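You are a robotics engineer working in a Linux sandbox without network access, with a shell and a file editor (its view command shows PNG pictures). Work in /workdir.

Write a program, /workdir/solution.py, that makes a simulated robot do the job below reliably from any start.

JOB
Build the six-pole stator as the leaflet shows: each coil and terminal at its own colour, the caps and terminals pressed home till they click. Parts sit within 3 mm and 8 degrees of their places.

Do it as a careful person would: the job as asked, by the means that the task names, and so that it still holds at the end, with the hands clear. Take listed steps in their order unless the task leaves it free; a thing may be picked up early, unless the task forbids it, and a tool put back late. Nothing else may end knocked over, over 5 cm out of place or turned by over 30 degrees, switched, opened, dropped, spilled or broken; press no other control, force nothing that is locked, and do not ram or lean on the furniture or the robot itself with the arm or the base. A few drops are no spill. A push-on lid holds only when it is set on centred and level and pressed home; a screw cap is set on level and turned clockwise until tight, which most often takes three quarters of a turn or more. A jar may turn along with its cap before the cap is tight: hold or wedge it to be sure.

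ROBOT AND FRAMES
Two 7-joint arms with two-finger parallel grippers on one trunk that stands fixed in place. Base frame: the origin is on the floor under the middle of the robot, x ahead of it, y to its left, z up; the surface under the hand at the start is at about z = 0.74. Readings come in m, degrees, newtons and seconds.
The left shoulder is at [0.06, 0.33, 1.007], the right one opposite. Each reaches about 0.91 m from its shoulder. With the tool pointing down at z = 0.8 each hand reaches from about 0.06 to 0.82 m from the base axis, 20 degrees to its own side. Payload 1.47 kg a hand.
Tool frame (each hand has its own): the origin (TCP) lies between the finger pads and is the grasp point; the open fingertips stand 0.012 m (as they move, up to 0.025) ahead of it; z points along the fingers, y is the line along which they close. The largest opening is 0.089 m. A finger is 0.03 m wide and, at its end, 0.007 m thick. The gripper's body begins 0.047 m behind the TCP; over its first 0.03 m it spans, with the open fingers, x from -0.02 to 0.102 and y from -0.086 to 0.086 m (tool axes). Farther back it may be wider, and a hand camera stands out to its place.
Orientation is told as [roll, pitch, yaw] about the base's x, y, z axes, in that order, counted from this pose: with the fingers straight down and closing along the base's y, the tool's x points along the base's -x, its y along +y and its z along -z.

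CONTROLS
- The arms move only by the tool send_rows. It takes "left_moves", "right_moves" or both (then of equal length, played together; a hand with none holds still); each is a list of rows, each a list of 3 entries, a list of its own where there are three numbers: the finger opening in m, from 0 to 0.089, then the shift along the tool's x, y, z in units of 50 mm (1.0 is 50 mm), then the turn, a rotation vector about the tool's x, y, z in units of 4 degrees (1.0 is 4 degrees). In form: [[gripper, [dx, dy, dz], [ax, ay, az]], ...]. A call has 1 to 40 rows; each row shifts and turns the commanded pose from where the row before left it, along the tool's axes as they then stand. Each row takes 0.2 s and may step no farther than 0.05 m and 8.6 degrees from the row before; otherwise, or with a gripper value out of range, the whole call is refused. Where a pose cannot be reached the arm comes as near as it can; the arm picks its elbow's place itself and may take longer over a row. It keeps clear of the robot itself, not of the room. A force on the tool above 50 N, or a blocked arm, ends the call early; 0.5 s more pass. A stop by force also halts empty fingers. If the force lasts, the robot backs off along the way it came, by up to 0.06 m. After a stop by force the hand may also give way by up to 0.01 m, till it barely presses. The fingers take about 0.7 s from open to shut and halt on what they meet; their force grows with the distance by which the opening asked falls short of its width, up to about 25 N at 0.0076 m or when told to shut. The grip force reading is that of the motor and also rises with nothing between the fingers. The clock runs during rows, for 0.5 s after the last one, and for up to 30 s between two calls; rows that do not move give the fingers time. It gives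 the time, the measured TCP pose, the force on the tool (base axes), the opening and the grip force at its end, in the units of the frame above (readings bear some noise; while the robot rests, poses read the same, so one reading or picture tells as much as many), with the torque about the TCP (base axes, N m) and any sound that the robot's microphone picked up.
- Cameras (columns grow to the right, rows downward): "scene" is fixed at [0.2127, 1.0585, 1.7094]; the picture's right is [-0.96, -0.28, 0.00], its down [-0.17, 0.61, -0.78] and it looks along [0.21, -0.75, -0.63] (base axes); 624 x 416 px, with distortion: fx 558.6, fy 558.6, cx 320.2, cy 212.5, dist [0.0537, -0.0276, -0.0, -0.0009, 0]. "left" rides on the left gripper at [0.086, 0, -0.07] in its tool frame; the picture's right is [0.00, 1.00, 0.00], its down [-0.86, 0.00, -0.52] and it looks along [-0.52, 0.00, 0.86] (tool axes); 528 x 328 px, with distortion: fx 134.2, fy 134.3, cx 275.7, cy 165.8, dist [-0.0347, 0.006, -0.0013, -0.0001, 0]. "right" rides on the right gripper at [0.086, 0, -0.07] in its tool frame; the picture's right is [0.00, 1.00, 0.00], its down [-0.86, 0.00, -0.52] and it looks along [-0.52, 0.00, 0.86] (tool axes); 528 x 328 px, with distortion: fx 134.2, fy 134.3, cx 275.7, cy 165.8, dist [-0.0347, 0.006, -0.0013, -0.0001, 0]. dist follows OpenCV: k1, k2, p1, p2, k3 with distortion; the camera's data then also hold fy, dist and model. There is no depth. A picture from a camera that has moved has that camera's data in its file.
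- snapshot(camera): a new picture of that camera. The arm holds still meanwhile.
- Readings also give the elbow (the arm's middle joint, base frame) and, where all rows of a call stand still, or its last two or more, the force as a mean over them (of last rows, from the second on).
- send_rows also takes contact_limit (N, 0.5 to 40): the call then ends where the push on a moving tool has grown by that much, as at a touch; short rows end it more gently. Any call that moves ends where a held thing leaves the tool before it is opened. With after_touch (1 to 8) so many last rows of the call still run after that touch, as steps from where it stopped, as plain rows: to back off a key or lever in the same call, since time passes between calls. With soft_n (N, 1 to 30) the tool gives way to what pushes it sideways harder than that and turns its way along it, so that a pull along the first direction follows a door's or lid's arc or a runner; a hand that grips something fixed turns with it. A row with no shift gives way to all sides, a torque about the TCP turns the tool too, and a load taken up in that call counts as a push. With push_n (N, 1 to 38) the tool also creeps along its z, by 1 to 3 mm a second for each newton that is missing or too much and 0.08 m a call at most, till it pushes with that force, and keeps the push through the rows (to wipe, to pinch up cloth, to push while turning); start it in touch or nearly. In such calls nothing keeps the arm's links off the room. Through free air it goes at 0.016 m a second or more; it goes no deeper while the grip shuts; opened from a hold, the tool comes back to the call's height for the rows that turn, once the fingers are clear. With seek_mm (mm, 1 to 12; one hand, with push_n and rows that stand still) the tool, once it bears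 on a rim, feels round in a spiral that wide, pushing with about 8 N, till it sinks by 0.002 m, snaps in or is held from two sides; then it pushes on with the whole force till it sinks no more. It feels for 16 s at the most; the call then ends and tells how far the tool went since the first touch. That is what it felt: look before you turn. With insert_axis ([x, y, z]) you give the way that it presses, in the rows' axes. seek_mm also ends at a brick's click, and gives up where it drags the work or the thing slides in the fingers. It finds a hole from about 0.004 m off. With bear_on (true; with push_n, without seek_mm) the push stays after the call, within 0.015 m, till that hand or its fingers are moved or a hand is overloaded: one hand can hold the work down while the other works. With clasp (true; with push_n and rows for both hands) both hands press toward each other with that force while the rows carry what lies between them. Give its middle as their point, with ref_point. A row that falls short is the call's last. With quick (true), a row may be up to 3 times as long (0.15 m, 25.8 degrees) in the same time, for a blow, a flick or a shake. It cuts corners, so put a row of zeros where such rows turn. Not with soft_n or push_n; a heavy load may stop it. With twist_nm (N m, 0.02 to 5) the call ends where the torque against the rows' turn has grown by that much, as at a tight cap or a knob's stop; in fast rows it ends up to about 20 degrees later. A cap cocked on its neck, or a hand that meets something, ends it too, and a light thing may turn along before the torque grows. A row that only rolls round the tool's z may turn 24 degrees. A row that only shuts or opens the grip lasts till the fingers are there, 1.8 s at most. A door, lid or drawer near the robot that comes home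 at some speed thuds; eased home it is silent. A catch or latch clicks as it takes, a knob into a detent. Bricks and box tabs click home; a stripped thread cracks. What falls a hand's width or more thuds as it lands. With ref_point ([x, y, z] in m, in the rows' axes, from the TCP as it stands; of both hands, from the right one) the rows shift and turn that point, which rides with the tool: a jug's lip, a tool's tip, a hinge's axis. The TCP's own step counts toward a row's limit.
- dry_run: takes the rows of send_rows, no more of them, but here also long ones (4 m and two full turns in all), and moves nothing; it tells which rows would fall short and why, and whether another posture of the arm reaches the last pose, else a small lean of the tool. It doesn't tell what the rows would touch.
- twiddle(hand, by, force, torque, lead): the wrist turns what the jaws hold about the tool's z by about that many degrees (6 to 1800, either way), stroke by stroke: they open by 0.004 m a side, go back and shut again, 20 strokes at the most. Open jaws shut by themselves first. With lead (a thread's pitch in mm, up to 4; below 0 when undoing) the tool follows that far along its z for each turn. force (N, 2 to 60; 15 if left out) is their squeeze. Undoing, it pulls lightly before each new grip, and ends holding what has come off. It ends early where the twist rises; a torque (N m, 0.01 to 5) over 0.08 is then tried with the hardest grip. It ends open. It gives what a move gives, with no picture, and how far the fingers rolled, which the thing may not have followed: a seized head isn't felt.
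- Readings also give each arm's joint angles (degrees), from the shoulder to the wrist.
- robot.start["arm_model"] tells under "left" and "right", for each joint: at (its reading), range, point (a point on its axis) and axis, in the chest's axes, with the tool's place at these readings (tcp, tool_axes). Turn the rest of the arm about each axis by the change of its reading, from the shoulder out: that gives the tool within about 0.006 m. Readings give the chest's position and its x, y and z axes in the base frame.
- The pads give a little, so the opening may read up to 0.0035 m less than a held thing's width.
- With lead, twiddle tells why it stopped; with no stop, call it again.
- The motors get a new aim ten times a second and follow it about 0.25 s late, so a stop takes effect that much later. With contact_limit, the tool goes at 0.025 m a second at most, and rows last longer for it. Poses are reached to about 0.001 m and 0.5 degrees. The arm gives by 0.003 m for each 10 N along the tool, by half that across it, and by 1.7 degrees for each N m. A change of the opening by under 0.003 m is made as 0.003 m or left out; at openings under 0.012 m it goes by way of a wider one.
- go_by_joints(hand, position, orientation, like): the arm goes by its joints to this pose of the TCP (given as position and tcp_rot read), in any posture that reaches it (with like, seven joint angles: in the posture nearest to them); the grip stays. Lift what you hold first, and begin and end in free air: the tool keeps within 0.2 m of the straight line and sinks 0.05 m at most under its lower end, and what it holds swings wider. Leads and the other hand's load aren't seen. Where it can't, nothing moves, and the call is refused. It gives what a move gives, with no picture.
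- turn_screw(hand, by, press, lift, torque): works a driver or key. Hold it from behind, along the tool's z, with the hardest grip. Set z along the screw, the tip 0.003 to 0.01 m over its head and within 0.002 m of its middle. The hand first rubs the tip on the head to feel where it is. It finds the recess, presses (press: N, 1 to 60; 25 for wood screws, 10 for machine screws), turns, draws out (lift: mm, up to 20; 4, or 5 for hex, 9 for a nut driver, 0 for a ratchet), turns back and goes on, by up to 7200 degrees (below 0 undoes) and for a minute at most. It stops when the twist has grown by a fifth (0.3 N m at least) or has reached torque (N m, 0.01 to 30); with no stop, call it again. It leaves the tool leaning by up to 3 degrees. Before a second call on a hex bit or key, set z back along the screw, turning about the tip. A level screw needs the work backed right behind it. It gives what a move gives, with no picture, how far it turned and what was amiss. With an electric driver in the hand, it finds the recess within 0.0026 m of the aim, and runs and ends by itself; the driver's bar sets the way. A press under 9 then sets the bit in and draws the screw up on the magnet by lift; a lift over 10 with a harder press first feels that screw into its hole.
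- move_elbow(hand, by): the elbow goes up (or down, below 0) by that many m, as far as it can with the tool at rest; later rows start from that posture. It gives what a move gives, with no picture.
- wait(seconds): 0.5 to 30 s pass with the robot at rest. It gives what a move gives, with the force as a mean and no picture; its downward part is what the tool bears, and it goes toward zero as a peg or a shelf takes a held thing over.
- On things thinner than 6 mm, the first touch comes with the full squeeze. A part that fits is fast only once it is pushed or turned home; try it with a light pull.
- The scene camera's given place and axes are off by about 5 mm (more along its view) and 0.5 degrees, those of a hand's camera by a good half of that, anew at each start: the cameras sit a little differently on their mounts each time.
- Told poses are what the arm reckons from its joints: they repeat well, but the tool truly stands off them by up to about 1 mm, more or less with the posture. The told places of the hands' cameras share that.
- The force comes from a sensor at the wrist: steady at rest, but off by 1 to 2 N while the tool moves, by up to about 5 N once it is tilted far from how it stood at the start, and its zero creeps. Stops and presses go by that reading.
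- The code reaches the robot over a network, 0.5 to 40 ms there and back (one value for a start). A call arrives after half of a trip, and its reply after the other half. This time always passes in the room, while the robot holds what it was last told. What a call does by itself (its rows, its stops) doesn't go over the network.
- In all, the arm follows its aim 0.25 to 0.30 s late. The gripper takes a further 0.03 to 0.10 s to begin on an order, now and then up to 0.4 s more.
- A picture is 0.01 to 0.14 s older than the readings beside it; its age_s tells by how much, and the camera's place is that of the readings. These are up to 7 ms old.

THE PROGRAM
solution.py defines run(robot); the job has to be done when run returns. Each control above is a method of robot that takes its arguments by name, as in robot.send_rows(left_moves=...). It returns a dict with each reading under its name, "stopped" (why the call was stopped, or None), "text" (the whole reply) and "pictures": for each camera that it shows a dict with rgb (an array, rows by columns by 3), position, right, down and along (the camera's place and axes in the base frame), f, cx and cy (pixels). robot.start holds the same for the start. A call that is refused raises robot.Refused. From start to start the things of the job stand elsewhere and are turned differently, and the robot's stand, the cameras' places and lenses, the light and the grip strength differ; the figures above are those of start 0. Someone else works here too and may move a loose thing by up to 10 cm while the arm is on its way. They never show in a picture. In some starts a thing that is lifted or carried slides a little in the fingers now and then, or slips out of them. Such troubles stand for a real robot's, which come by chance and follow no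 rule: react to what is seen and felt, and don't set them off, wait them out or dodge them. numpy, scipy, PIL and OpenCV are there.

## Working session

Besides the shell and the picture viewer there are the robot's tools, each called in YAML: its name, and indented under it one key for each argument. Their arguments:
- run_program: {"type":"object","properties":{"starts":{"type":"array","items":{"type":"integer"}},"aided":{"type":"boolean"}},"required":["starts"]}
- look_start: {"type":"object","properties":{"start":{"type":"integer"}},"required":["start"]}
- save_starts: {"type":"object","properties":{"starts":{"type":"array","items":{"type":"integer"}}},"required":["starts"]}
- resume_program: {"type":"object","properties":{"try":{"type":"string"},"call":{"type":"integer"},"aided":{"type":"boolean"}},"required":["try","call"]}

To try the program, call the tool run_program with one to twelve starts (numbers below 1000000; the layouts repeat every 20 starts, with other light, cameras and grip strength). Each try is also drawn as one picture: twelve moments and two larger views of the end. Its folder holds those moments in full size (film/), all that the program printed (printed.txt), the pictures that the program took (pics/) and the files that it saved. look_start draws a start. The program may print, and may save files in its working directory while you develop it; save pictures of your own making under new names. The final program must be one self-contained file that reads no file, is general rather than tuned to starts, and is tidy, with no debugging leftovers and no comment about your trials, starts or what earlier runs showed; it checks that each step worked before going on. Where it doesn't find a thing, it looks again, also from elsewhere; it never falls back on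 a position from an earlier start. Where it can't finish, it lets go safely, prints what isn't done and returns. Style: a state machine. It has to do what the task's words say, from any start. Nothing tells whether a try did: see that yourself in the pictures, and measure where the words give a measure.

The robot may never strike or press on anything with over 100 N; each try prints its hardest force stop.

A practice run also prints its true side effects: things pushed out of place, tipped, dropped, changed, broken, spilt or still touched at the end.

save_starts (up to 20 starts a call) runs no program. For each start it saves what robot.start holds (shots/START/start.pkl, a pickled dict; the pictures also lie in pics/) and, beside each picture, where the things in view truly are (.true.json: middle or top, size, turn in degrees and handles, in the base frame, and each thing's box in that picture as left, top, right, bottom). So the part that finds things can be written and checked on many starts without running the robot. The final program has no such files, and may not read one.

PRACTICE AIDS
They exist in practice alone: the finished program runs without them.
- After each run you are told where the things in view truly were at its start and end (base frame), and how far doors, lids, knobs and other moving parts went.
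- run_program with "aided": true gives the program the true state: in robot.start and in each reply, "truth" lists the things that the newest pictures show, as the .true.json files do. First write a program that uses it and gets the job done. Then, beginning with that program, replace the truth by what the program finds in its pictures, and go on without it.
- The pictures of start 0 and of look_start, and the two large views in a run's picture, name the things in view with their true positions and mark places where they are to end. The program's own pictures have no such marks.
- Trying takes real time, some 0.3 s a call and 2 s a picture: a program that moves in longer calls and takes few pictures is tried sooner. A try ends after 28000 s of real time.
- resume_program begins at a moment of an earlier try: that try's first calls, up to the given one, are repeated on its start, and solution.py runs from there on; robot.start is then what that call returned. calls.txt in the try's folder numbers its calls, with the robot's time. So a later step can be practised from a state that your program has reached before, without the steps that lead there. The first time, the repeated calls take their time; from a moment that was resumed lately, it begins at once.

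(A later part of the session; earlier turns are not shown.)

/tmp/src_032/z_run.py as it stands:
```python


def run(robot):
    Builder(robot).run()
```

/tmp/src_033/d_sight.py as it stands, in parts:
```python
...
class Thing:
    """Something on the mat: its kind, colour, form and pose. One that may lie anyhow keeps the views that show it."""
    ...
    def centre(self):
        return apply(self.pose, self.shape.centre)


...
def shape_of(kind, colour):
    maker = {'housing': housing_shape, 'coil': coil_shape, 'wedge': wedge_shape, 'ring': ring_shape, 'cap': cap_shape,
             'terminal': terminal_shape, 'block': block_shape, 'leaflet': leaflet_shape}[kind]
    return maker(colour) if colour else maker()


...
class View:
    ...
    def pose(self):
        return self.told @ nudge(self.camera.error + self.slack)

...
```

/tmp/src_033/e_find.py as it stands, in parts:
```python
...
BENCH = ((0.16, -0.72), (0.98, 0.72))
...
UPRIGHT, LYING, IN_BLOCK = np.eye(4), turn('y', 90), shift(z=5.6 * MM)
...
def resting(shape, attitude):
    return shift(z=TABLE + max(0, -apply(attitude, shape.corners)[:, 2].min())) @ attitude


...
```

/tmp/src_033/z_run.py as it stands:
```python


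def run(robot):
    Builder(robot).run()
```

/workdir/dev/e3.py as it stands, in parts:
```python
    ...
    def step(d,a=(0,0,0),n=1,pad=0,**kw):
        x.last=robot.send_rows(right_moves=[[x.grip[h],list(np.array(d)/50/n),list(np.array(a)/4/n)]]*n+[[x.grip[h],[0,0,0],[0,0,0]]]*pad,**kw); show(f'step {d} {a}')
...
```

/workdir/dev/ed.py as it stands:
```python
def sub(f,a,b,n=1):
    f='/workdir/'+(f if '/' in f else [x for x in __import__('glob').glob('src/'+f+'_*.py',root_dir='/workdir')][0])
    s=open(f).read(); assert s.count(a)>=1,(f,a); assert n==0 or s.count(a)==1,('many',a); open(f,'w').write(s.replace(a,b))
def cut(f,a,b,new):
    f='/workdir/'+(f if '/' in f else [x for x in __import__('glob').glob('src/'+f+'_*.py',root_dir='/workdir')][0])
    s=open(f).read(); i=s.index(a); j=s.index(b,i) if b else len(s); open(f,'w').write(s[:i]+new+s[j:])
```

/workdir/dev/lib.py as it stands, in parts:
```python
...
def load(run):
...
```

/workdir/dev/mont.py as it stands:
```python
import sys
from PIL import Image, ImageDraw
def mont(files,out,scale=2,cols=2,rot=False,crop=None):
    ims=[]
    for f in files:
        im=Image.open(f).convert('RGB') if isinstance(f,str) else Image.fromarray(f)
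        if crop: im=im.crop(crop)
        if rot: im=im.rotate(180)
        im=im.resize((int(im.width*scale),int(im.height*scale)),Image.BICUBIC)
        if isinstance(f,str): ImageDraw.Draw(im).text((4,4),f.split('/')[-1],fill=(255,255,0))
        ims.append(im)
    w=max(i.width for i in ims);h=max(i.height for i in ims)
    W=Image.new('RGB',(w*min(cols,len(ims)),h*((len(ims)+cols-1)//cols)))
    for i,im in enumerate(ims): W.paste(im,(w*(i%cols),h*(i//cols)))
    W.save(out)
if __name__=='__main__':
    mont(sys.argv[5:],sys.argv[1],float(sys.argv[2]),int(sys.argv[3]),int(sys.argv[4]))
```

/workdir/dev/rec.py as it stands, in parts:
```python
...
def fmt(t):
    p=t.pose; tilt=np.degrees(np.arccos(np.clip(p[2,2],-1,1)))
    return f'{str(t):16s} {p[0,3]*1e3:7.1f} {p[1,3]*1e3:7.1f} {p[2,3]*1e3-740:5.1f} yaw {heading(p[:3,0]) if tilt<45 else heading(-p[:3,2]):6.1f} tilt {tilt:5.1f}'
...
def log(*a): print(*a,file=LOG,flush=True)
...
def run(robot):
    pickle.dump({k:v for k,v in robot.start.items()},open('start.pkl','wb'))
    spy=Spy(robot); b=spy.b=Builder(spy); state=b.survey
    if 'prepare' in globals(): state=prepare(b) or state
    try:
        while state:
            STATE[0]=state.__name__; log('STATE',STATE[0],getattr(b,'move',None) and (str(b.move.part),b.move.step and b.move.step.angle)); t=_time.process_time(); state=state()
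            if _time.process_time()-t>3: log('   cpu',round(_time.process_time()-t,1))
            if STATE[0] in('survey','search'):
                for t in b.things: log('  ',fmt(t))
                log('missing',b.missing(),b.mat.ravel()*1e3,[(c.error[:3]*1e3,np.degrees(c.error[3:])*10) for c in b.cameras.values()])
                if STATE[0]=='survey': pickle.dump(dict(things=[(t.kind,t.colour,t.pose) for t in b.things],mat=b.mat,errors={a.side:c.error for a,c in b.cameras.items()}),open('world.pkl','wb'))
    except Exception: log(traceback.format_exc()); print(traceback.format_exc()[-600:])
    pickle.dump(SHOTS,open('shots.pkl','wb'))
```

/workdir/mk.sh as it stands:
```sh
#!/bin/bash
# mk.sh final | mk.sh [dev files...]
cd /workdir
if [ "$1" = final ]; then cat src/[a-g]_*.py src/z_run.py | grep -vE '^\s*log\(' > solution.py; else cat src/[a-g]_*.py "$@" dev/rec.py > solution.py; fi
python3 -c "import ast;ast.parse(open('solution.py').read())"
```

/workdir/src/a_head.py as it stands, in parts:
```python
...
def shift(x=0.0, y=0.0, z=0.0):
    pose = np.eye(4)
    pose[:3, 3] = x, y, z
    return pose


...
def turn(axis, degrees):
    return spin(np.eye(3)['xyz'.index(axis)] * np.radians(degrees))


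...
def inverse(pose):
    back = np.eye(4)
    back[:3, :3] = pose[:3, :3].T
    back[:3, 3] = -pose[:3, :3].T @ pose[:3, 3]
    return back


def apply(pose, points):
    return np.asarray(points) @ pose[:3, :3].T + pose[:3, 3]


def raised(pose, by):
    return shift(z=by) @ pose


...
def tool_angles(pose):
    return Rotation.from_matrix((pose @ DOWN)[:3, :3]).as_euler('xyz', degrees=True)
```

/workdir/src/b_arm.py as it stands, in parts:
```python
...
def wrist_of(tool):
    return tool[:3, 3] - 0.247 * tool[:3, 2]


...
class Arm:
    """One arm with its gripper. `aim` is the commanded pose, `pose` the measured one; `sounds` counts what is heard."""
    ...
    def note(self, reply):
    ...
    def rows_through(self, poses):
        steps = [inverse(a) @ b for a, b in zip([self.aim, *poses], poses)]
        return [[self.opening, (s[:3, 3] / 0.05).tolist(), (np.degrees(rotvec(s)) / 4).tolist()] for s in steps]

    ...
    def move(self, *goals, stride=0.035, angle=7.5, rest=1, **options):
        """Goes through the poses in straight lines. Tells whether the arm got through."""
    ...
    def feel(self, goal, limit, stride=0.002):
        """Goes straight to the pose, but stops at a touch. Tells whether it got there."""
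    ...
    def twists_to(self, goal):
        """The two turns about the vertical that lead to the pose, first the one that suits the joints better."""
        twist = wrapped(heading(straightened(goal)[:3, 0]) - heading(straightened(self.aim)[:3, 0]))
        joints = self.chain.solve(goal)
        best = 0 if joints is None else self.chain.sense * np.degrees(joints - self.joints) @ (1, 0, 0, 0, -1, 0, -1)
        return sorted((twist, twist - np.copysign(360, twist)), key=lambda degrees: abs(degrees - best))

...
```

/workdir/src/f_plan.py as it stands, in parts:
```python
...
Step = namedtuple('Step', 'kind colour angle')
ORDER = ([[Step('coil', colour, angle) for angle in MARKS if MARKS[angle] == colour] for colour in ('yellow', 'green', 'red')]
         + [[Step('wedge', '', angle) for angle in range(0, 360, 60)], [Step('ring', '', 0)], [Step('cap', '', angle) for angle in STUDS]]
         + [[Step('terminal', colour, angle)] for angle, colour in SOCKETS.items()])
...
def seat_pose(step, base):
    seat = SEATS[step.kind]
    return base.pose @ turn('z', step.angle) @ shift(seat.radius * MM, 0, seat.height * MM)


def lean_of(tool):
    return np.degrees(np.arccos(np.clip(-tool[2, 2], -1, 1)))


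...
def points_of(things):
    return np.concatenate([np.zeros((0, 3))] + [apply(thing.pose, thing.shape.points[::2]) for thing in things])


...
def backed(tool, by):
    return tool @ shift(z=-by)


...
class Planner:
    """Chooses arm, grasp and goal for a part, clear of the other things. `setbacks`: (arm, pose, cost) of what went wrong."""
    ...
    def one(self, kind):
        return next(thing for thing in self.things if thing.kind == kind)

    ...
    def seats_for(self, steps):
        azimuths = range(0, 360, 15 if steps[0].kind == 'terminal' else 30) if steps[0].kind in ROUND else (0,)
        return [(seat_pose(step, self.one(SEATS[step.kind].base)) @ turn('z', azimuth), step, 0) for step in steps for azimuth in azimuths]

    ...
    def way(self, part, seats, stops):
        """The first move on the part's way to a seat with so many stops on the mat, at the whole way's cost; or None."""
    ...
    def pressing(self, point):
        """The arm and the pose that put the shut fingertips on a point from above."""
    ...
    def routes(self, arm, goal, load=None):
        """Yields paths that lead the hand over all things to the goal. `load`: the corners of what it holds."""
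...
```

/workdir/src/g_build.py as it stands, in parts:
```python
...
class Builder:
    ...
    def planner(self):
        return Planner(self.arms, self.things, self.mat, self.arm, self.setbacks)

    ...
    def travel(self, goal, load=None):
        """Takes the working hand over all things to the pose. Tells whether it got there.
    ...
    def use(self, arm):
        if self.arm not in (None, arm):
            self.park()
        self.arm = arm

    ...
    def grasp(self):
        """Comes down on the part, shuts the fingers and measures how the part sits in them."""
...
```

```bash
cd /workdir; cat > dev/p_routes.py <<'EOF'

# ---- dev: route testbed
def prepare(b):
    def test():
        rng=np.random.default_rng(int(abs(b.cameras[b.arms[0]].focal[0])*1000)); H=b.one('housing'); real=list(b.things)
        virt=[Thing('ring','',seat_pose(Step('ring','',0),H))]+[Thing('cap','',seat_pose(s,H)) for s in ORDER[5]]
        def go(tag,goal,load):
            arm=b.arm; j0=np.degrees(arm.joints).round(); n=b.robot.n; l0=lean_of(arm.aim); ok=b.travel(goal,load)
            log('ROUTE',tag,arm.side[0],ok,'calls',b.robot.n-n,'| lean',round(l0),round(lean_of(goal)),'j0',j0,'j1',np.degrees(arm.joints).round(),'elbow',round(b.robot.last[arm.side+'_elbow'][2],2))
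            return ok
        for n in range(60):
            k=int(rng.integers(3)); step=ORDER[6+k][0]; b.things=real+virt+[Thing('terminal',s[0].colour,seat_pose(s[0],virt[0])) for s in ORDER[6:6+k]]
            pts=points_of(real)[:,:2]
            while True:
                xy=H.pose[:2,3]+(rng.uniform(-0.24,0.1),rng.uniform(-0.42,0.02))
                if xy[0]>b.mat[0][0]+0.03 and xy[1]>b.mat[0][1]+0.03 and np.linalg.norm(pts-xy,axis=1).min()>0.05 and np.linalg.norm(xy-H.pose[:2,3])>0.11: break
            part=Thing('terminal',step.colour,shift(*xy)@turn('z',rng.uniform(0,360))@resting(shape_of('terminal',step.colour),LYING)); b.things.append(part); b.setbacks=[]
            P=Planner(b.arms,[t for t in b.things if t.kind not in('coil','wedge') or t.centre[1]>H.centre[1]+0.5 or k==2],b.mat,b.arm,[])
            m=P.way(part,P.seats_for([step]),0) or P.way(part,P.seats_for([step]),1)
            if m is None: log('NOPLAN',fmt(part)); continue
            b.use(m.arm); arm=m.arm; arm.opening=m.opening; tool=part.pose@m.grasp.tool
            log('CASE',n,fmt(part),bool(m.step),round(m.cost,1))
            if not go('appr',raised(backed(tool,0.04),0.055),None): continue
            if not (arm.feel(backed(tool,0.04),6,0.02) and arm.feel(raised(tool,0.003),6,0.02)): log('DOWNFAIL',arm.short); arm.move(raised(arm.aim,0.1)); continue
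            arm.opening=0.014; arm.move(raised(tool,0.02)); b.things.remove(part)
            if go('carr',raised(m.goal@m.grasp.tool,0.02 if m.step else 0.015),apply(inverse(m.grasp.tool),part.shape.corners)):
                arm.move(raised(backed(arm.aim,0.04),0.015))
                if m.step:
                    a2,t2=b.planner.pressing(apply(m.goal,(0,0,0.037))); b.use(a2); a2.opening=0; go('pres',raised(t2,0.012),None)
            else: arm.move(raised(arm.aim,0.05))
        return b.finish
    b.choose=test; test.__name__='choose'
    b.report=lambda: None
EOF
sed -i "s/STATE\[0\]=state.__name__/STATE[0]=getattr(state,'__name__','?')/" dev/rec.py
./mk.sh dev/p_routes.py; cat > /tmp/t71.py <<'EOF'
exec(open('/workdir/dev/lib.py').read())
run='033_start213'
S,cams=load(run); st=pickle.load(open(f'/workdir/runs/{run}/start.pkl','rb'))
class R: start=st
arms=[Arm(R,s,Counter()) for s in('left','right')]; arm=arms[1]
s=S[120]; arm.note(s['last']); arm.aim=raised(arm.pose,0.02); arm.opening=0
T=[Thing(*t) for t in s['things']]; k,c,pose,gt,goal,step=s['part']; T=[t for t in T if (t.kind,t.colour)!=(k,c)]
hover=raised(goal@gt,0.02); print(arm.twists_to(hover))
P=Planner(arms,T,np.array(BENCH),arm,[])
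for path in P.routes(arm,hover,apply(inverse(gt),shape_of(k,c).corners)):
    print(len(path), len(arm.rows_through(path[::-1][::len(path) // 40 + 1][::-1])))
    for p in path[::8]+path[-2:]: print('  ',p[:3,3]*1e3,tool_angles(p),round(lean_of(p)),wrist_of(p)*1e3)
print(len(list(P.routes(arm,arm.aim))[0]))
EOF
python3 /tmp/t71.py
```

```text
[np.float64(167.49882262308597), np.float64(-192.50117737691403)]
26 26
   [ 392.5  -245.4   803.14] [   0.1   45.  -137.5] 45 [ 263.44 -363.08  977.79]
   [ 396.54 -186.23  803.14] [ 40.68  20.58 -74.01] 45 [ 259.9  -293.88  978.5 ]
   [ 400.43 -127.19  887.08] [ 40.65 -20.64 -33.59] 45 [ 256.37 -224.68 1062.44]
   [404.15 -68.25 884.89] [  0.   -45.    29.96] 45 [ 252.83 -155.48 1059.54]
   [404.15 -68.25 884.89] [  0.   -45.    29.96] 45 [ 252.83 -155.48 1059.54]
   [404.15 -68.25 869.46] [  0.   -45.    29.96] 45 [ 252.83 -155.48 1044.11]
40 20
   [ 392.5  -245.4   803.36] [   0.1   45.  -137.5] 45 [ 263.44 -363.08  978.02]
   [ 392.99 -238.02  809.82] [   0.     -0.   -130.56] 0 [ 392.99 -238.02 1056.82]
   [ 396.87 -178.97  810.72] [  0.     0.   -74.73] 0 [ 396.87 -178.97 1057.72]
   [ 400.75 -119.92  881.78] [  0.    0.  -18.9] 0 [ 400.75 -119.92 1128.78]
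   [404.15 -68.25 886.05] [ 0.   -6.43 29.96] 6 [ 380.19  -82.07 1131.49]
   [404.15 -68.25 882.08] [  0.   -45.    29.96] 45 [ 252.83 -155.48 1056.73]
   [404.15 -68.25 869.46] [  0.   -45.    29.96] 45 [ 252.83 -155.48 1044.11]
38 38
   [ 392.5  -245.4   802.69] [   0.1   45.  -137.5] 45 [ 263.44 -363.08  977.35]
   [ 395.2  -205.94  802.69] [-32.55  32.73 169.88] 45 [ 261.02 -316.98  977.83]
   [ 397.85 -166.54  802.69] [-44.32   7.06 134.02] 45 [ 258.67 -270.86  978.06]
   [ 400.43 -127.19  886.94] [-40.67 -20.59 101.83] 45 [ 256.37 -224.68 1062.31]
   [402.93 -87.89 887.77] [-18.85 -41.57  58.56] 45 [ 253.95 -178.59 1062.67]
   [404.15 -68.25 882.75] [  0.   -45.    29.96] 45 [ 252.83 -155.48 1057.4 ]
   [404.15 -68.25 869.46] [  0.   -45.    29.96] 45 [ 252.83 -155.48 1044.11]
52 26
   [ 392.5  -245.4   803.36] [   0.1   45.  -137.5] 45 [ 263.44 -363.08  978.02]
   [ 392.82 -240.48  809.82] [   0.     -0.   -142.89] 0 [ 392.82 -240.48 1056.82]
   [ 395.41 -201.11  809.82] [  0.     0.   174.33] 0 [ 395.41 -201.11 1056.82]
   [ 398.   -161.75  830.55] [  0.     0.   131.56] 0 [ 398.   -161.75 1077.55]
   [ 400.59 -122.38  880.55] [ 0.    0.   88.78] 0 [ 400.59 -122.38 1127.55]
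   [403.18 -83.02 886.87] [ 0.  0. 46.] 0 [ 403.18  -83.02 1133.87]
   [404.15 -68.25 883.94] [  0.   -32.14  29.96] 32 [ 290.29 -133.88 1093.08]
   [404.15 -68.25 882.08] [  0.   -45.    29.96] 45 [ 252.83 -155.48 1056.73]
   [404.15 -68.25 869.46] [  0.   -45.    29.96] 45 [ 252.83 -155.48 1044.11]
2
```

run_program:
  starts: [212,213,202]
  aided: true

```text
start 212: the program ran to its end; ended at 1957 s after 957 calls; force stops 0; side effects: none; picture: runs/035_start212/film.png
truly, at the start (base frame, m): yellow-topped pole coil middle [0.34, 0.142, 0.774], turned 22.0 degrees; green-topped pole coil middle [0.364, 0.23, 0.774], turned -42.0 degrees; red-topped pole coil middle [0.273, 0.333, 0.774], turned 26.0 degrees; yellow-topped pole coil middle [0.511, 0.113, 0.774], turned 135.0 degrees; green-topped pole coil middle [0.256, 0.095, 0.774], turned 67.0 degrees; red-topped pole coil middle [0.338, 0.306, 0.774], turned -76.0 degrees; cream pole wedge middle [0.563, -0.03, 0.774], turned -153.0 degrees; cream pole wedge middle [0.512, 0.297, 0.774], turned 97.0 degrees; cream pole wedge middle [0.529, 0.236, 0.774], turned 123.0 degrees; cream pole wedge middle [0.239, 0.192, 0.774], turned -2.0 degrees; cream pole wedge middle [0.483, 0.341, 0.774], turned -19.0 degrees; cream pole wedge middle [0.575, 0.148, 0.774], turned -119.0 degrees; black connection ring middle [0.513, -0.214, 0.747], turned -85.0 degrees; white push cap middle [0.257, -0.346, 0.747], turned 171.0 degrees; white push cap middle [0.355, -0.42, 0.747], turned 26.0 degrees; white push cap middle [0.4, -0.296, 0.747], turned -80.0 degrees
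truly, at the end (base frame, m): yellow-topped pole coil middle [0.34, 0.142, 0.774], turned 22.0 degrees; green-topped pole coil middle [0.364, 0.23, 0.774], turned -42.0 degrees; red-topped pole coil middle [0.273, 0.333, 0.774], turned 26.0 degrees; yellow-topped pole coil middle [0.511, 0.113, 0.774], turned 135.0 degrees; green-topped pole coil middle [0.256, 0.095, 0.774], turned 65.0 degrees; red-topped pole coil middle [0.338, 0.306, 0.774], turned -76.0 degrees; cream pole wedge middle [0.563, -0.03, 0.774], turned -153.0 degrees; cream pole wedge middle [0.512, 0.297, 0.774], turned 97.0 degrees; cream pole wedge middle [0.483, 0.341, 0.774], turned -19.0 degrees; cream pole wedge middle [0.575, 0.148, 0.774], turned -119.0 degrees; black connection ring middle [0.513, -0.214, 0.747], turned -85.0 degrees; white push cap middle [0.257, -0.346, 0.747], turned 171.0 degrees; white push cap middle [0.355, -0.42, 0.747], turned 26.0 degrees; white push cap middle [0.4, -0.296, 0.747], turned -80.0 degrees; yellow phase terminal middle [0.371, -0.144, 0.747], turned 11.0 degrees; green phase terminal middle [0.269, -0.091, 0.747], turned -155.0 degrees

start 213: the program ran to its end; ended at 1175 s after 553 calls; force stops 0; side effects: none; picture: runs/035_start213/film.png
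truly, at the start (base frame, m): yellow-topped pole coil middle [0.306, -0.012, 0.774], turned -32.0 degrees; green-topped pole coil middle [0.495, 0.195, 0.774], turned 124.0 degrees; red-topped pole coil middle [0.436, 0.364, 0.774], turned -164.0 degrees; yellow-topped pole coil middle [0.474, 0.122, 0.774], turned 98.0 degrees; green-topped pole coil middle [0.413, 0.212, 0.774], turned -102.0 degrees; red-topped pole coil middle [0.599, 0.27, 0.774], turned 61.0 degrees; cream pole wedge middle [0.669, 0.27, 0.774], turned 142.0 degrees; cream pole wedge middle [0.617, -0.03, 0.774], turned -63.0 degrees; cream pole wedge middle [0.375, 0.093, 0.774], turned -17.0 degrees; cream pole wedge middle [0.36, -0.002, 0.774], turned -162.0 degrees; cream pole wedge middle [0.463, 0.284, 0.774], turned -125.0 degrees; cream pole wedge middle [0.293, 0.185, 0.774], turned 164.0 degrees; black connection ring middle [0.557, -0.245, 0.747], turned 107.0 degrees; white push cap middle [0.478, -0.45, 0.747], turned 147.0 degrees; white push cap middle [0.391, -0.35, 0.747], turned -26.0 degrees; white push cap middle [0.439, -0.304, 0.747], turned -95.0 degrees
truly, at the end (base frame, m): yellow-topped pole coil middle [0.306, -0.012, 0.774], turned -32.0 degrees; yellow-topped pole coil middle [0.474, 0.122, 0.774], turned 98.0 degrees; red-topped pole coil middle [0.599, 0.27, 0.774], turned 61.0 degrees; cream pole wedge middle [0.669, 0.27, 0.774], turned 142.0 degrees; cream pole wedge middle [0.617, -0.03, 0.774], turned -63.0 degrees; cream pole wedge middle [0.375, 0.093, 0.774], turned -17.0 degrees; cream pole wedge middle [0.36, -0.002, 0.774], turned -162.0 degrees; cream pole wedge middle [0.293, 0.185, 0.774], turned 164.0 degrees; black connection ring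 middle [0.557, -0.245, 0.747], turned 107.0 degrees; white push cap middle [0.478, -0.45, 0.747], turned 147.0 degrees; white push cap middle [0.391, -0.35, 0.747], turned -26.0 degrees; white push cap middle [0.439, -0.304, 0.747], turned -95.0 degrees; yellow phase terminal middle [0.31, -0.33, 0.747], turned -30.0 degrees; green phase terminal middle [0.415, -0.16, 0.747], turned 148.0 degrees; red phase terminal middle [0.404, -0.235, 0.747], turned 43.0 degrees

start 202: the program ran to its end; ended at 2208 s after 1100 calls; force stops 0; side effects: none; picture: runs/035_start202/film.png
truly, at the start (base frame, m): yellow-topped pole coil middle [0.319, 0.053, 0.774], turned -13.0 degrees; green-topped pole coil middle [0.387, 0.12, 0.774], turned 178.0 degrees; red-topped pole coil middle [0.369, 0.4, 0.774], turned 4.0 degrees; yellow-topped pole coil middle [0.426, 0.192, 0.774], turned 157.0 degrees; green-topped pole coil middle [0.342, 0.203, 0.774], turned 88.0 degrees; red-topped pole coil middle [0.429, 0.296, 0.774], turned -97.0 degrees; cream pole wedge middle [0.325, -0.007, 0.774], turned 133.0 degrees; cream pole wedge middle [0.573, 0.188, 0.774], turned -88.0 degrees; cream pole wedge middle [0.608, -0.195, 0.774], turned -54.0 degrees; cream pole wedge middle [0.31, 0.308, 0.774], turned -40.0 degrees; cream pole wedge middle [0.556, 0.125, 0.774], turned 143.0 degrees; cream pole wedge middle [0.494, 0.236, 0.774], turned 76.0 degrees; black connection ring middle [0.482, -0.223, 0.747], turned -75.0 degrees; white push cap middle [0.428, -0.349, 0.747], turned -171.0 degrees; white push cap middle [0.573, -0.371, 0.747], turned -73.0 degrees; yellow phase terminal middle [0.29, -0.303, 0.747], turned -82.0 degrees
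truly, at the end (base frame, m): yellow-topped pole coil middle [0.319, 0.053, 0.774], turned -13.0 degrees; green-topped pole coil middle [0.387, 0.12, 0.774], turned 178.0 degrees; red-topped pole coil middle [0.369, 0.4, 0.774], turned 4.0 degrees; cream pole wedge middle [0.325, -0.007, 0.774], turned 133.0 degrees; cream pole wedge middle [0.573, 0.188, 0.774], turned -88.0 degrees; cream pole wedge middle [0.608, -0.195, 0.774], turned -54.0 degrees; cream pole wedge middle [0.556, 0.125, 0.774], turned 143.0 degrees; black connection ring middle [0.482, -0.223, 0.747], turned -75.0 degrees; white push cap middle [0.428, -0.349, 0.747], turned -171.0 degrees; white push cap middle [0.573, -0.371, 0.747], turned -73.0 degrees; white push cap middle [0.632, -0.251, 0.747], turned 171.0 degrees; yellow phase terminal middle [0.29, -0.303, 0.747], turned -82.0 degrees; green phase terminal middle [0.291, -0.04, 0.747], turned 51.0 degrees; red phase terminal middle [0.349, -0.072, 0.747], turned 105.0 degrees
```

```bash
cd /workdir; for s in 212 213 202; do echo == $s; f=runs/035_start$s/log.txt; grep -cE "NOPLAN" $f; grep -E "DOWNFAIL|Traceback" $f | cut -c1-100; grep "^ROUTE" $f | sed -E 's/ calls.*//' | sort | uniq -c; echo dry $(grep -c DRY $f) refused $(grep -c REFUSED $f) short $(grep -c "out of reach" $f) leant $(grep -cE "leant|blocked" $f) jumps $(grep -c go_b $f); grep "^ROUTE" $f | awk '{print $NF}' | sort -n | head -3 | xargs; done; grep -hE "out of reach|leant|blocked" runs/035*/log.txt | cut -c1-260; grep -h -B14 "^ROUTE.* False" runs/035*/log.txt | cut -c1-250 | head -70
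```

```text
== 212
0
     60 ROUTE appr r True
     60 ROUTE carr r True
     26 ROUTE pres r True
dry 2 refused 0 short 0 leant 0 jumps 26
1.08 1.14 1.14
== 213
29
      1 ROUTE appr l True
     30 ROUTE appr r True
      1 ROUTE carr l True
      1 ROUTE carr r False
     29 ROUTE carr r True
     15 ROUTE pres r True
dry 1 refused 0 short 0 leant 0 jumps 15
1.08 1.1 1.13
== 202
0
     60 ROUTE appr r True
      2 ROUTE carr r False
     58 ROUTE carr r True
     38 ROUTE pres r True
dry 4 refused 0 short 0 leant 0 jumps 49
1.1 1.1 1.13
   [118] send r t208 n8 [ 419.8 -240.1  816.5] [0.2, 0.1, 30.3] F [0.0, 0.1, 0.1] w 0.0 
   [119] send r t209 n2 [ 419.5 -239.9  815.4] [-0.3, 0.2, 29.8] F [0.1, 0.2, 0.1] w 0.0 
ROUTE pres r True calls 8 | lean 30 0 j0 [-11. -29.  32. 170.  79.  19.  99.] j1 [ 12.  -3.   2. 148.  -0.  34. 165.] elbow 1.3
CASE 1 red terminal       567.1  -140.7   7.0 yaw    6.8 tilt  90.0 False 9.9
   [121] send r t221 n40 [ 524.9 -162.4  864.7] [-0.1, -0.4, -63.4] F [0.1, -0.2, -0.2] w 28.2 
   [122] send r t224 n11 [ 553.2 -142.4  865. ] [-0.4, 0.1, 7.0] F [0.1, 0.0, 0.0] w 28.2 
   [123] send r t225 n1 [ 553.1 -142.4  862.6] [-0.4, 0.0, 7.0] F [0.4, 0.0, 0.3] w 28.2 
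   [124] send r t226 n2 [ 553.  -142.2  863.3] [0.1, 0.1, 7.0] F [0.3, -0.1, 0.0] w 28.2 
ROUTE appr r True calls 5 | lean 0 0 j0 [ 12.  -3.   2. 148.  -0.  34. 165.] j1 [   5.   18.   17.  112.   -7.   50. -162.] elbow 1.27
   [125] send r t228 n3 [ 552.5 -141.8  807.8] [0.1, 0.1, 7.0] F [0.1, -0.3, 0.2] w 28.2 
   [126] send r t230 n2 [ 552.7 -141.8  771.6] [0.1, 0.1, 7.0] F [0.2, 0.3, -0.5] w 28.2 
   [127] send r t232 n2 [ 553.1 -141.9  788.6] [0.1, 0.1, 6.7] F [0.2, 0.3, 0.0] w 14.1 
   [129] send r t235 n16 [542.9 120.3 852.5] [0.1, -0.1, 0.0] F [0.1, 0.0, -0.1] w 14.1 
   [130] send r t237 n14 [544.2 121.3 832.5] [0.2, -0.2, 0.0] F [0.1, 0.0, 1.0] w 14.1 stopped in row 7 (right hand): the force on the tool changed
ROUTE carr r False calls 3 | lean 0 0 j0 [   6.   26.   16.  115.  -10.   40. -159.] j1 [  32.   47.   18.   72.  -15.   62. -130.] elbow 1.17
--
   [774] send r t1534 n6 [ 501.1 -426.2  940.2] [0.2, 29.9, -60.1] F [0.9, -0.2, 0.1] w 14.1 
   [775] go_b r t1536 n0 [ 501.8 -426.3  940.1] [0.1, 30.0, -59.9] F [0.9, 0.0, 0.2] w 14.1 
   [777] send r t1540 n17 [ 501.5 -426.7  787. ] [0.1, 30.0, -59.9] F [0.7, 0.0, 0.5] w 14.1 
   [778] send r t1540 n1 [ 501.7 -426.6  786.1] [0.1, 30.0, -59.9] F [0.4, -0.2, 0.6] w 14.1 
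ROUTE carr r True calls 7 | lean 30 30 j0 [-10.  12.  18. 140. -74.  28. 118.] j1 [ -22.   29.    1.  109.   19.   67. -152.] elbow 1.24
   [779] send r t1542 n3 [ 511.5 -444.   835.9] [0.1, 29.9, -60.0] F [0.7, -0.2, 0.2] w 14.1 
CASE 42 red terminal       280.6  -207.9   7.0 yaw -161.4 tilt  90.0 False 9.1
   [781] send r t1550 n26 [ 304.1 -200.3  862.9] [0.0, -0.2, -161.4] F [0.3, 0.2, 0.2] w 28.2 
ROUTE appr r True calls 2 | lean 30 0 j0 [ -23.   27.    1.  104.   18.   75. -151.] j1 [ -2. -35.  32. 162.  23.  51.  -9.] elbow 1.27
   [782] send r t1553 n3 [ 304.  -200.1  807.7] [0.0, -0.2, -161.4] F [0.5, 0.1, 0.3] w 28.2 
   [783] send r t1555 n2 [ 304. -200.  771.] [-0.1, -0.2, -161.4] F [0.6, 0.1, 0.1] w 28.2 
   [784] send r t1556 n2 [ 304.3 -199.7  788. ] [0.0, 0.0, -161.4] F [0.1, 0.4, 0.1] w 14.1 
   [786] send r t1562 n26 [311.5  20.  851.4] [-0.1, 0.1, -0.1] F [0.3, 0.3, 0.3] w 14.1 
   [787] send r t1564 n14 [311.5  20.3 817.4] [0.0, 0.0, -0.2] F [0.8, -0.6, 1.8] w 13.4 stopped in row 10 (right hand): the force on the tool change
ROUTE carr r False calls 3 | lean 0 0 j0 [ -5. -18.  38. 167.  23.  29.  -7.] j1 [  20.    8.   34.  136.   -8.   37. -120.] elbow 1.29
--
   [118] send r t219 n14 [ 618.6 -253.1  852.9] [-0.1, 0.0, 149.9] F [0.4, 0.2, -0.6] w 0.0 
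   [119] send r t221 n8 [ 618.6 -254.1  815.3] [-0.1, -0.1, 149.9] F [0.4, 0.5, -0.9] w 0.0 
   [120] send r t222 n2 [ 618.7 -253.8  816.4] [0.3, 0.3, 149.9] F [0.3, 0.6, -0.9] w 0.0 
ROUTE pres r True calls 4 | lean 30 0 j0 [  9.  53. -22.  59.  34.  96.  30.] j1 [ 35.  32. -31. 104.  20.  49.  25.] elbow 1.23
CASE 6 red terminal       319.4  -113.1   7.0 yaw -120.0 tilt  90.0 False 9.7
   [122] send r t227 n16 [331.7 -90.4 878.9] [-0.3, 0.2, 59.7] F [0.5, 0.7, -0.9] w 28.0 
   [123] send r t228 n4 [332.4 -90.8 861.1] [-0.2, 0.2, 59.8] F [0.7, 0.8, -0.7] w 28.0 
   [124] send r t229 n2 [331.3 -91.  862.3] [-0.2, 0.1, 60.3] F [0.2, 0.6, -0.9] w 28.0 
ROUTE appr r True calls 4 | lean 0 0 j0 [ 35.  32. -31. 104.  20.  49.  25.] j1 [ 66. -12. -25. 148.  -8.  44. 167.] elbow 1.3
   [125] send r t232 n3 [331.5 -91.6 807.5] [-0.2, 0.2, 60.3] F [0.5, 0.7, -0.7] w 28.0 
   [126] send r t234 n2 [332.  -91.7 770.8] [-0.2, 0.1, 60.3] F [0.3, 0.8, -1.0] w 28.0 
   [127] send r t235 n2 [331.8 -91.3 787.4] [-0.2, 0.1, 60.3] F [0.4, 0.7, -0.9] w 14.0 
   [129] send r t243 n39 [317.6  13.9 851.2] [0.1, -0.1, -90.0] F [0.3, 1.0, -0.7] w 14.0 
   [130] send r t245 n14 [318.1  14.6 831.6] [0.1, -0.2, -90.1] F [0.2, 0.8, -0.9] w 14.0 stopped in row 6 (right hand): the force on the tool changed
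ROUTE carr r False calls 3 | lean 0 0 j0 [ 66.   1. -25. 151.   0.  28. 161.] j1 [ 76.   5. -23. 136.   3.  40. -39.] elbow 1.29
```

```bash
cd /workdir; grep -E "NOPLAN" runs/035_start213/log.txt | awk '{print $2}' | sort | uniq -c; grep CASE runs/035_start213/log.txt | awk '{print $3,$12}' | sort | uniq -c; grep -h DRY runs/035*/log.txt | cut -c1-200; grep -E "housing|block|leaflet" runs/035_start213/log.txt | head -8
```

```text
     29 green
      8 red False
      8 red True
      8 yellow False
      7 yellow True
   [171] DRY right hand would fall short: row 7, 10, 11, 12, 13, 14, 15, 16, 17, 18 (row 7: the arm would meet the robot's body; short by 0.015 m and 5.0 degrees; another posture of the arm reaches th
   [393] DRY right hand would fall short: row 4, 5, 6, 7, 8, 9, 10, 11, 12, 13, 14, 15, 16, 17, 18, 19, 20, 21, 22, 23, 24, 25, 26 (row 4: joint 7 at its end (1 is at the shoulder); short by 0.012 m a
   [455] DRY right hand would fall short: row 22, 23, 24, 25 (row 22: joint 3, 7 at its end (1 is at the shoulder); short by 0.007 m and 5.0 degrees; another posture of the arm reaches the last pose)
   [491] DRY right hand would fall short: row 4, 25 (row 4: joint 7 at its end (1 is at the shoulder); short by 0.014 m and 6.0 degrees; another posture of the arm reaches the last pose)
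   [221] DRY right hand would fall short: row 19, 20, 21, 22, 23, 24, 25, 26 (row 19: joint 2, 7 at its end (1 is at the shoulder); short by 0.007 m and 6.0 degrees; another posture of the arm reaches
   [513] DRY right hand would fall short: row 16, 17, 18, 19, 20, 21, 22, 23, 24, 25 (row 16: the arm would meet the robot's body; short by 0.009 m and 6.0 degrees; another posture of the arm reaches 
   [136] DRY left hand would fall short: row 20, 21, 22, 23, 24, 25, 26, 27, 28, 29, 30, 31 (row 20: the arm would meet the robot's body; short by 0.015 m and 6.0 degrees; another posture of the arm r
    found housing            469.3   -35.7   0.0 yaw -179.4 tilt   0.0 0.7437908456417309
    found leaflet            677.4     7.8   0.0 yaw   -1.4 tilt   0.0 0.8308716567271465
    found leaflet            681.5    16.2   0.0 yaw   -2.0 tilt   0.0 0.8030686206164497
    found block              349.3  -244.7   0.0 yaw   -0.1 tilt   0.0 0.7934587444276049
    added leaflet            681.5    16.2   0.0 yaw   -2.0 tilt   0.0 1.0
    added block              349.7  -245.4   0.0 yaw    0.1 tilt   0.0 0.77
   housing            469.7   -30.5   0.0 yaw   -0.1 tilt   0.0
   leaflet            681.5    16.2   0.0 yaw   -2.0 tilt   0.0
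```

```bash
cd /workdir; sed -i 's/b.things=real+virt+/b.things=virt+real+/; s/for n in range(60)/for n in range(50)/' dev/p_routes.py; python3 - <<'EOF'
exec(open('/workdir/dev/ed.py').read())
sub('dev/p_routes.py',"""            P=Planner(b.arms,[t for t in b.things if t.kind not in('coil','wedge') or t.centre[1]>H.centre[1]+0.5 or k==2],b.mat,b.arm,[])
""","""            P=b.planner
""")
EOF
./mk.sh dev/p_routes.py
```

```text
(no output)
```

run_program:
  starts: [212,213,199,214]
  aided: true

```text
start 212: the program ran to its end; ended at 1871 s after 934 calls; force stops 0; side effects: none; picture: runs/036_start212/film.png
truly, at the start (base frame, m): yellow-topped pole coil middle [0.34, 0.142, 0.774], turned 22.0 degrees; green-topped pole coil middle [0.364, 0.23, 0.774], turned -42.0 degrees; red-topped pole coil middle [0.273, 0.333, 0.774], turned 26.0 degrees; yellow-topped pole coil middle [0.511, 0.113, 0.774], turned 135.0 degrees; green-topped pole coil middle [0.256, 0.095, 0.774], turned 67.0 degrees; red-topped pole coil middle [0.338, 0.306, 0.774], turned -76.0 degrees; cream pole wedge middle [0.563, -0.03, 0.774], turned -153.0 degrees; cream pole wedge middle [0.512, 0.297, 0.774], turned 97.0 degrees; cream pole wedge middle [0.529, 0.236, 0.774], turned 123.0 degrees; cream pole wedge middle [0.239, 0.192, 0.774], turned -2.0 degrees; cream pole wedge middle [0.483, 0.341, 0.774], turned -19.0 degrees; cream pole wedge middle [0.575, 0.148, 0.774], turned -119.0 degrees; black connection ring middle [0.513, -0.214, 0.747], turned -85.0 degrees; white push cap middle [0.257, -0.346, 0.747], turned 171.0 degrees; white push cap middle [0.355, -0.42, 0.747], turned 26.0 degrees; white push cap middle [0.4, -0.296, 0.747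], turned -80.0 degrees
truly, at the end (base frame, m): yellow-topped pole coil middle [0.34, 0.142, 0.774], turned 22.0 degrees; green-topped pole coil middle [0.364, 0.23, 0.774], turned -42.0 degrees; red-topped pole coil middle [0.273, 0.333, 0.774], turned 26.0 degrees; yellow-topped pole coil middle [0.511, 0.113, 0.774], turned 135.0 degrees; green-topped pole coil middle [0.256, 0.095, 0.774], turned 67.0 degrees; red-topped pole coil middle [0.338, 0.306, 0.774], turned -76.0 degrees; cream pole wedge middle [0.563, -0.03, 0.774], turned -153.0 degrees; cream pole wedge middle [0.512, 0.297, 0.774], turned 97.0 degrees; cream pole wedge middle [0.483, 0.341, 0.774], turned -19.0 degrees; cream pole wedge middle [0.575, 0.148, 0.774], turned -119.0 degrees; black connection ring middle [0.513, -0.214, 0.747], turned -85.0 degrees; white push cap middle [0.257, -0.346, 0.747], turned 171.0 degrees; white push cap middle [0.355, -0.42, 0.747], turned 26.0 degrees; white push cap middle [0.4, -0.296, 0.747], turned -80.0 degrees; yellow phase terminal middle [0.371, -0.144, 0.747], turned 11.0 degrees; green phase terminal middle [0.269, -0.091, 0.747], turned -155.0 degrees

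start 213: the program ran to its end; ended at 1894 s after 966 calls; force stops 0; side effects: none; picture: runs/036_start213/film.png
truly, at the start (base frame, m): yellow-topped pole coil middle [0.306, -0.012, 0.774], turned -32.0 degrees; green-topped pole coil middle [0.495, 0.195, 0.774], turned 124.0 degrees; red-topped pole coil middle [0.436, 0.364, 0.774], turned -164.0 degrees; yellow-topped pole coil middle [0.474, 0.122, 0.774], turned 98.0 degrees; green-topped pole coil middle [0.413, 0.212, 0.774], turned -102.0 degrees; red-topped pole coil middle [0.599, 0.27, 0.774], turned 61.0 degrees; cream pole wedge middle [0.669, 0.27, 0.774], turned 142.0 degrees; cream pole wedge middle [0.617, -0.03, 0.774], turned -63.0 degrees; cream pole wedge middle [0.375, 0.093, 0.774], turned -17.0 degrees; cream pole wedge middle [0.36, -0.002, 0.774], turned -162.0 degrees; cream pole wedge middle [0.463, 0.284, 0.774], turned -125.0 degrees; cream pole wedge middle [0.293, 0.185, 0.774], turned 164.0 degrees; black connection ring middle [0.557, -0.245, 0.747], turned 107.0 degrees; white push cap middle [0.478, -0.45, 0.747], turned 147.0 degrees; white push cap middle [0.391, -0.35, 0.747], turned -26.0 degrees; white push cap middle [0.439, -0.304, 0.747], turned -95.0 degrees
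truly, at the end (base frame, m): yellow-topped pole coil middle [0.306, -0.012, 0.774], turned -32.0 degrees; yellow-topped pole coil middle [0.474, 0.122, 0.774], turned 98.0 degrees; red-topped pole coil middle [0.599, 0.27, 0.774], turned 61.0 degrees; cream pole wedge middle [0.669, 0.27, 0.774], turned 142.0 degrees; cream pole wedge middle [0.617, -0.03, 0.774], turned -63.0 degrees; cream pole wedge middle [0.375, 0.093, 0.774], turned -17.0 degrees; cream pole wedge middle [0.36, -0.002, 0.774], turned -162.0 degrees; cream pole wedge middle [0.293, 0.185, 0.774], turned 164.0 degrees; black connection ring middle [0.557, -0.245, 0.747], turned 107.0 degrees; white push cap middle [0.478, -0.45, 0.747], turned 147.0 degrees; white push cap middle [0.391, -0.35, 0.747], turned -26.0 degrees; white push cap middle [0.439, -0.304, 0.747], turned -95.0 degrees; yellow phase terminal middle [0.31, -0.33, 0.747], turned -30.0 degrees; green phase terminal middle [0.415, -0.16, 0.747], turned 148.0 degrees; red phase terminal middle [0.404, -0.235, 0.747], turned 43.0 degrees

start 199: the program ran to its end; ended at 1883 s after 941 calls; force stops 0; side effects: none; picture: runs/036_start199/film.png
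truly, at the start (base frame, m): yellow-topped pole coil middle [0.448, 0.226, 0.774], turned 58.0 degrees; green-topped pole coil middle [0.641, 0.22, 0.774], turned 126.0 degrees; red-topped pole coil middle [0.427, 0.296, 0.774], turned -19.0 degrees; yellow-topped pole coil middle [0.547, 0.197, 0.774], turned -42.0 degrees; green-topped pole coil middle [0.351, 0.217, 0.774], turned -45.0 degrees; red-topped pole coil middle [0.505, 0.401, 0.774], turned 88.0 degrees; cream pole wedge middle [0.535, 0.334, 0.774], turned -94.0 degrees; cream pole wedge middle [0.378, 0.384, 0.774], turned -27.0 degrees; cream pole wedge middle [0.653, 0.135, 0.774], turned -134.0 degrees; cream pole wedge middle [0.421, 0.507, 0.774], turned 23.0 degrees; cream pole wedge middle [0.607, 0.294, 0.774], turned -37.0 degrees; cream pole wedge middle [0.738, 0.338, 0.774], turned 125.0 degrees; black connection ring middle [0.564, -0.14, 0.747], turned -11.0 degrees; white push cap middle [0.582, -0.295, 0.747], turned -174.0 degrees; white push cap middle [0.448, -0.368, 0.747], turned 151.0 degrees; white push cap middle [0.675, -0.301, 0.747], turned 41.0 degrees
truly, at the end (base frame, m): yellow-topped pole coil middle [0.448, 0.226, 0.774], turned 58.0 degrees; green-topped pole coil middle [0.641, 0.22, 0.774], turned 126.0 degrees; red-topped pole coil middle [0.427, 0.296, 0.774], turned -19.0 degrees; yellow-topped pole coil middle [0.547, 0.197, 0.774], turned -42.0 degrees; green-topped pole coil middle [0.351, 0.217, 0.774], turned -45.0 degrees; red-topped pole coil middle [0.505, 0.401, 0.774], turned 88.0 degrees; cream pole wedge middle [0.535, 0.334, 0.774], turned -94.0 degrees; cream pole wedge middle [0.378, 0.384, 0.774], turned -27.0 degrees; cream pole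 wedge middle [0.653, 0.135, 0.774], turned -134.0 degrees; cream pole wedge middle [0.421, 0.507, 0.774], turned 23.0 degrees; cream pole wedge middle [0.607, 0.294, 0.774], turned -37.0 degrees; cream pole wedge middle [0.738, 0.338, 0.774], turned 125.0 degrees; black connection ring middle [0.564, -0.14, 0.747], turned -11.0 degrees; white push cap middle [0.582, -0.295, 0.747], turned -174.0 degrees; white push cap middle [0.448, -0.368, 0.747], turned 151.0 degrees; white push cap middle [0.675, -0.301, 0.747], turned 41.0 degrees

start 214: the program ran to its end; ended at 2147 s after 1069 calls; force stops 0; side effects: none; picture: runs/036_start214/film.png
truly, at the start (base frame, m): yellow-topped pole coil middle [0.27, 0.126, 0.774], turned 23.0 degrees; green-topped pole coil middle [0.512, 0.313, 0.774], turned 98.0 degrees; red-topped pole coil middle [0.282, 0.428, 0.774], turned 103.0 degrees; yellow-topped pole coil middle [0.456, 0.198, 0.774], turned -1.0 degrees; green-topped pole coil middle [0.262, 0.195, 0.774], turned -110.0 degrees; red-topped pole coil middle [0.326, 0.337, 0.774], turned 6.0 degrees; cream pole wedge middle [0.505, -0.045, 0.774], turned 70.0 degrees; cream pole wedge middle [0.403, 0.326, 0.774], turned 65.0 degrees; cream pole wedge middle [0.31, 0.499, 0.774], turned -98.0 degrees; cream pole wedge middle [0.559, 0.428, 0.774], turned -122.0 degrees; cream pole wedge middle [0.269, 0.323, 0.774], turned 22.0 degrees; cream pole wedge middle [0.461, 0.423, 0.774], turned -32.0 degrees; black connection ring middle [0.431, -0.167, 0.747], turned 9.0 degrees; white push cap middle [0.49, -0.365, 0.747], turned 110.0 degrees; white push cap middle [0.353, -0.304, 0.747], turned 43.0 degrees; white push cap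 middle [0.549, -0.307, 0.747], turned 45.0 degrees
truly, at the end (base frame, m): yellow-topped pole coil middle [0.27, 0.126, 0.774], turned 23.0 degrees; green-topped pole coil middle [0.512, 0.313, 0.774], turned 98.0 degrees; red-topped pole coil middle [0.282, 0.428, 0.774], turned 103.0 degrees; yellow-topped pole coil middle [0.456, 0.198, 0.774], turned -1.0 degrees; green-topped pole coil middle [0.262, 0.195, 0.774], turned -110.0 degrees; red-topped pole coil middle [0.326, 0.337, 0.774], turned 6.0 degrees; cream pole wedge middle [0.505, -0.045, 0.774], turned 70.0 degrees; cream pole wedge middle [0.403, 0.326, 0.774], turned 65.0 degrees; cream pole wedge middle [0.31, 0.499, 0.774], turned -98.0 degrees; cream pole wedge middle [0.559, 0.428, 0.774], turned -122.0 degrees; cream pole wedge middle [0.269, 0.323, 0.774], turned 22.0 degrees; cream pole wedge middle [0.461, 0.423, 0.774], turned -32.0 degrees; black connection ring middle [0.431, -0.167, 0.747], turned 9.0 degrees; white push cap middle [0.49, -0.365, 0.747], turned 110.0 degrees; white push cap middle [0.353, -0.304, 0.747], turned 43.0 degrees; white push cap middle [0.549, -0.307, 0.747], turned 45.0 degrees
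```

```bash
cd /workdir; for s in 212 213 199 214; do echo == $s; f=runs/036_start$s/log.txt; echo noplan $(grep -cE "NOPLAN" $f); grep -E "DOWNFAIL|Traceback" $f | cut -c1-100; grep "^ROUTE" $f | sed -E 's/ calls.*//' | sort | uniq -c | xargs; echo dry $(grep -c DRY $f) refused $(grep -c REFUSED $f) short $(grep -c "out of reach" $f) leant $(grep -cE "leant|blocked" $f) jumps $(grep -c go_b $f); grep "^ROUTE" $f | awk '{print $NF}' | sort -n | head -3 | xargs; done; grep -hE "out of reach|leant|blocked" runs/036*/log.txt | cut -c1-260; grep -h -B16 "^ROUTE.* False" runs/036*/log.txt | sed -E 's/F \[[^]]*\] w [0-9.]+//; s/row [0-9, ]+ \(/(/; s/ \(1 is at the shoulder\)//' | cut -c1-230 | head -70
```

```text
== 212
noplan 0
50 ROUTE appr r True 50 ROUTE carr r True 33 ROUTE pres r True
dry 3 refused 0 short 0 leant 0 jumps 44
1.08 1.12 1.15
== 213
noplan 0
1 ROUTE appr l True 49 ROUTE appr r True 1 ROUTE carr l True 49 ROUTE carr r True 1 ROUTE pres l True 37 ROUTE pres r True
dry 9 refused 0 short 0 leant 0 jumps 39
1.08 1.1 1.12
== 199
noplan 0
2 ROUTE appr l True 48 ROUTE appr r True 2 ROUTE carr l True 48 ROUTE carr r True 2 ROUTE pres l True 39 ROUTE pres r True
dry 6 refused 1 short 0 leant 0 jumps 32
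1.11 1.12 1.12
== 214
noplan 0
DOWNFAIL True
13 ROUTE appr l True 37 ROUTE appr r True 13 ROUTE carr l True 36 ROUTE carr r True 11 ROUTE pres l True 23 ROUTE pres r True
dry 17 refused 2 short 4 leant 0 jumps 57
1.06 1.09 1.09
   [819] send r t1645 n2 [174.4 -11.9 842.8] [-0.5, 57.0, -179.1] F [0.5, 0.1, 0.3] w 27.9  right hand out of reach, approached as far as the arm can: row 1 (row 1: the arm would meet the robot's body; short by 0.001 m and 3.0 degrees)
   [820] send r t1646 n3 [174.4 -11.9 842.9] [-0.6, 57.0, -179.1] F [0.3, 0.2, 0.2] w 27.9  right hand out of reach, approached as far as the arm can: row 1 (row 1: the arm would meet the robot's body; short by 0.019 m and 1.0 degrees)
   [821] send r t1647 n4 [174.8 -12.5 875.8] [-0.2, 57.3, -178.7] F [0.5, 0.1, 0.1] w 27.9  right hand out of reach, approached as far as the arm can: row 2 (row 2: the arm would meet the robot's body; short by 0.033 m and 0.0 degrees)
   [972] send r t1948 n4 [156.3 -27.1 921.1] [-0.2, 59.8, -172.8] F [0.2, -0.4, 0.3] w 27.9  right hand out of reach, approached as far as the arm can: row 3 (row 3: the arm would meet the robot's body; short by 0.019 m and 0.0 degrees)
```

```bash
cd /workdir; python3 - <<'EOF'
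import re,glob,collections
C=collections.defaultdict(list)
for f in sorted(glob.glob('runs/0[23]*_start*/log.txt')):
    run=f.split('/')[1]
    if run[:3] not in('020','022','030','033','021','032'): continue
    st=None
    for l in open(f):
        if l.startswith('STATE'): st=l.split()[1]
        m=re.match(r'   \[\d+\] \w+ [lr] t.* w [\d.]+ (.*)',l)
        if m and m[1].strip():
            t=re.sub(r'-?\d+(\.\d+)?','#',m[1]).replace('left','H').replace('right','H').strip()
            t=re.sub(r'stops so far: #|hardest press of base, trunk or arm so far: # N','',t).strip()[:150]
            if t: C[t].append((run[:3]+'_'+run[9:],st))
for t,v in sorted(C.items(),key=lambda x:-len(x[1])):
    nat=[x for x in v if x[0][:3] in('020','022','030')]
    print(len(v),len(nat),t,'|',dict(collections.Counter(s for r,s in nat)) if len(nat)>6 else nat)
EOF
```

```text
846 636 stopped in row # (H hand): the force on the tool changed | {'insert': 397, 'press': 25, 'set_down': 69, 'grasp': 4, 'rattle': 141}
346 270 stopped in row # (H hand): the force on the tool change | {'insert': 78, 'press': 192}
283 213 heard: snap | {'press': 213}
146 34 , the hardest at # N | {'press': 8, 'approach': 3, 'grasp': 6, 'carry': 3, 'insert': 3, 'rattle': 2, 'release': 2, 'check': 1, 'inspect': 4, 'finish': 2}
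39 32 stopped in row # (H hand): the held thing H the tool; | {'grasp': 8, 'carry': 24}
11 0 heard: thud | []
11 4 H hand out of reach, approached as far as the arm can: row # (row #: joint #, # at its end (# is at the shoulder); short by # m and # degrees) | [('022_181', 'survey'), ('030_193', 'carry'), ('030_199', 'carry'), ('030_199', 'carry')]
6 0 H hand out of reach, approached as far as the arm can: row # (row #: joint # at its end (# is at the shoulder); short by # m and # degrees) | []
5 4 H hand out of reach, approached as far as the arm can: row # (row #: the arm would meet the robot's body; short by # m and # degrees) | [('020_133', 'carry'), ('022_185', 'approach'), ('022_186', 'approach'), ('030_193', 'approach')]
5 1 stopped in row # (H hand): the arm was blocked; the com the H forearm leant on something, up to # N | [('030_193', 'carry')]
4 0 stopped in row # (H hand): the force on the tool changed  , the hardest at # N | []
3 2 stopped in row # (H hand): the held thing H the tool | [('020_139', 'carry'), ('030_193', 'carry')]
3 1 stopped in row # (H hand): the force on the tool changed , the hardest at # N | [('022_184', 'rattle')]
3 1 the H forearm leant on something, up to # N | [('030_193', 'carry')]
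1 0 stopped in row # (H hand): the force on the tool passed  , the hardest at # N | []
1 1 stopped in row # (H hand): the held thing H the tool;  heard: thud | [('022_180', 'carry')]
1 1 stopped in row # (H hand): the force on the tool passed heard: snap , the hardest at # N | [('022_184', 'press')]
1 1 stopped in row # (H hand): the force on the tool change , the hardest at # N | [('022_184', 'press')]
1 1 heard: snap , the hardest at # N | [('022_184', 'press')]
1 1 stopped in row # (H hand): the force on the tool changed heard: snap | [('022_191', 'insert')]
1 1 H hand out of reach, approached as far as the arm can: row # (row #: the arm is stretched; short by # m and # degrees) | [('030_193', 'approach')]
1 1 H hand out of reach, approached as far as the arm can: row # (row #: the arm can't take that pose from this posture; short by # m and # degrees) | [('030_199', 'carry')]
1 0 stopped in row # (H hand): the arm was blocked (forearm the H forearm leant on something, up to # N | []
```

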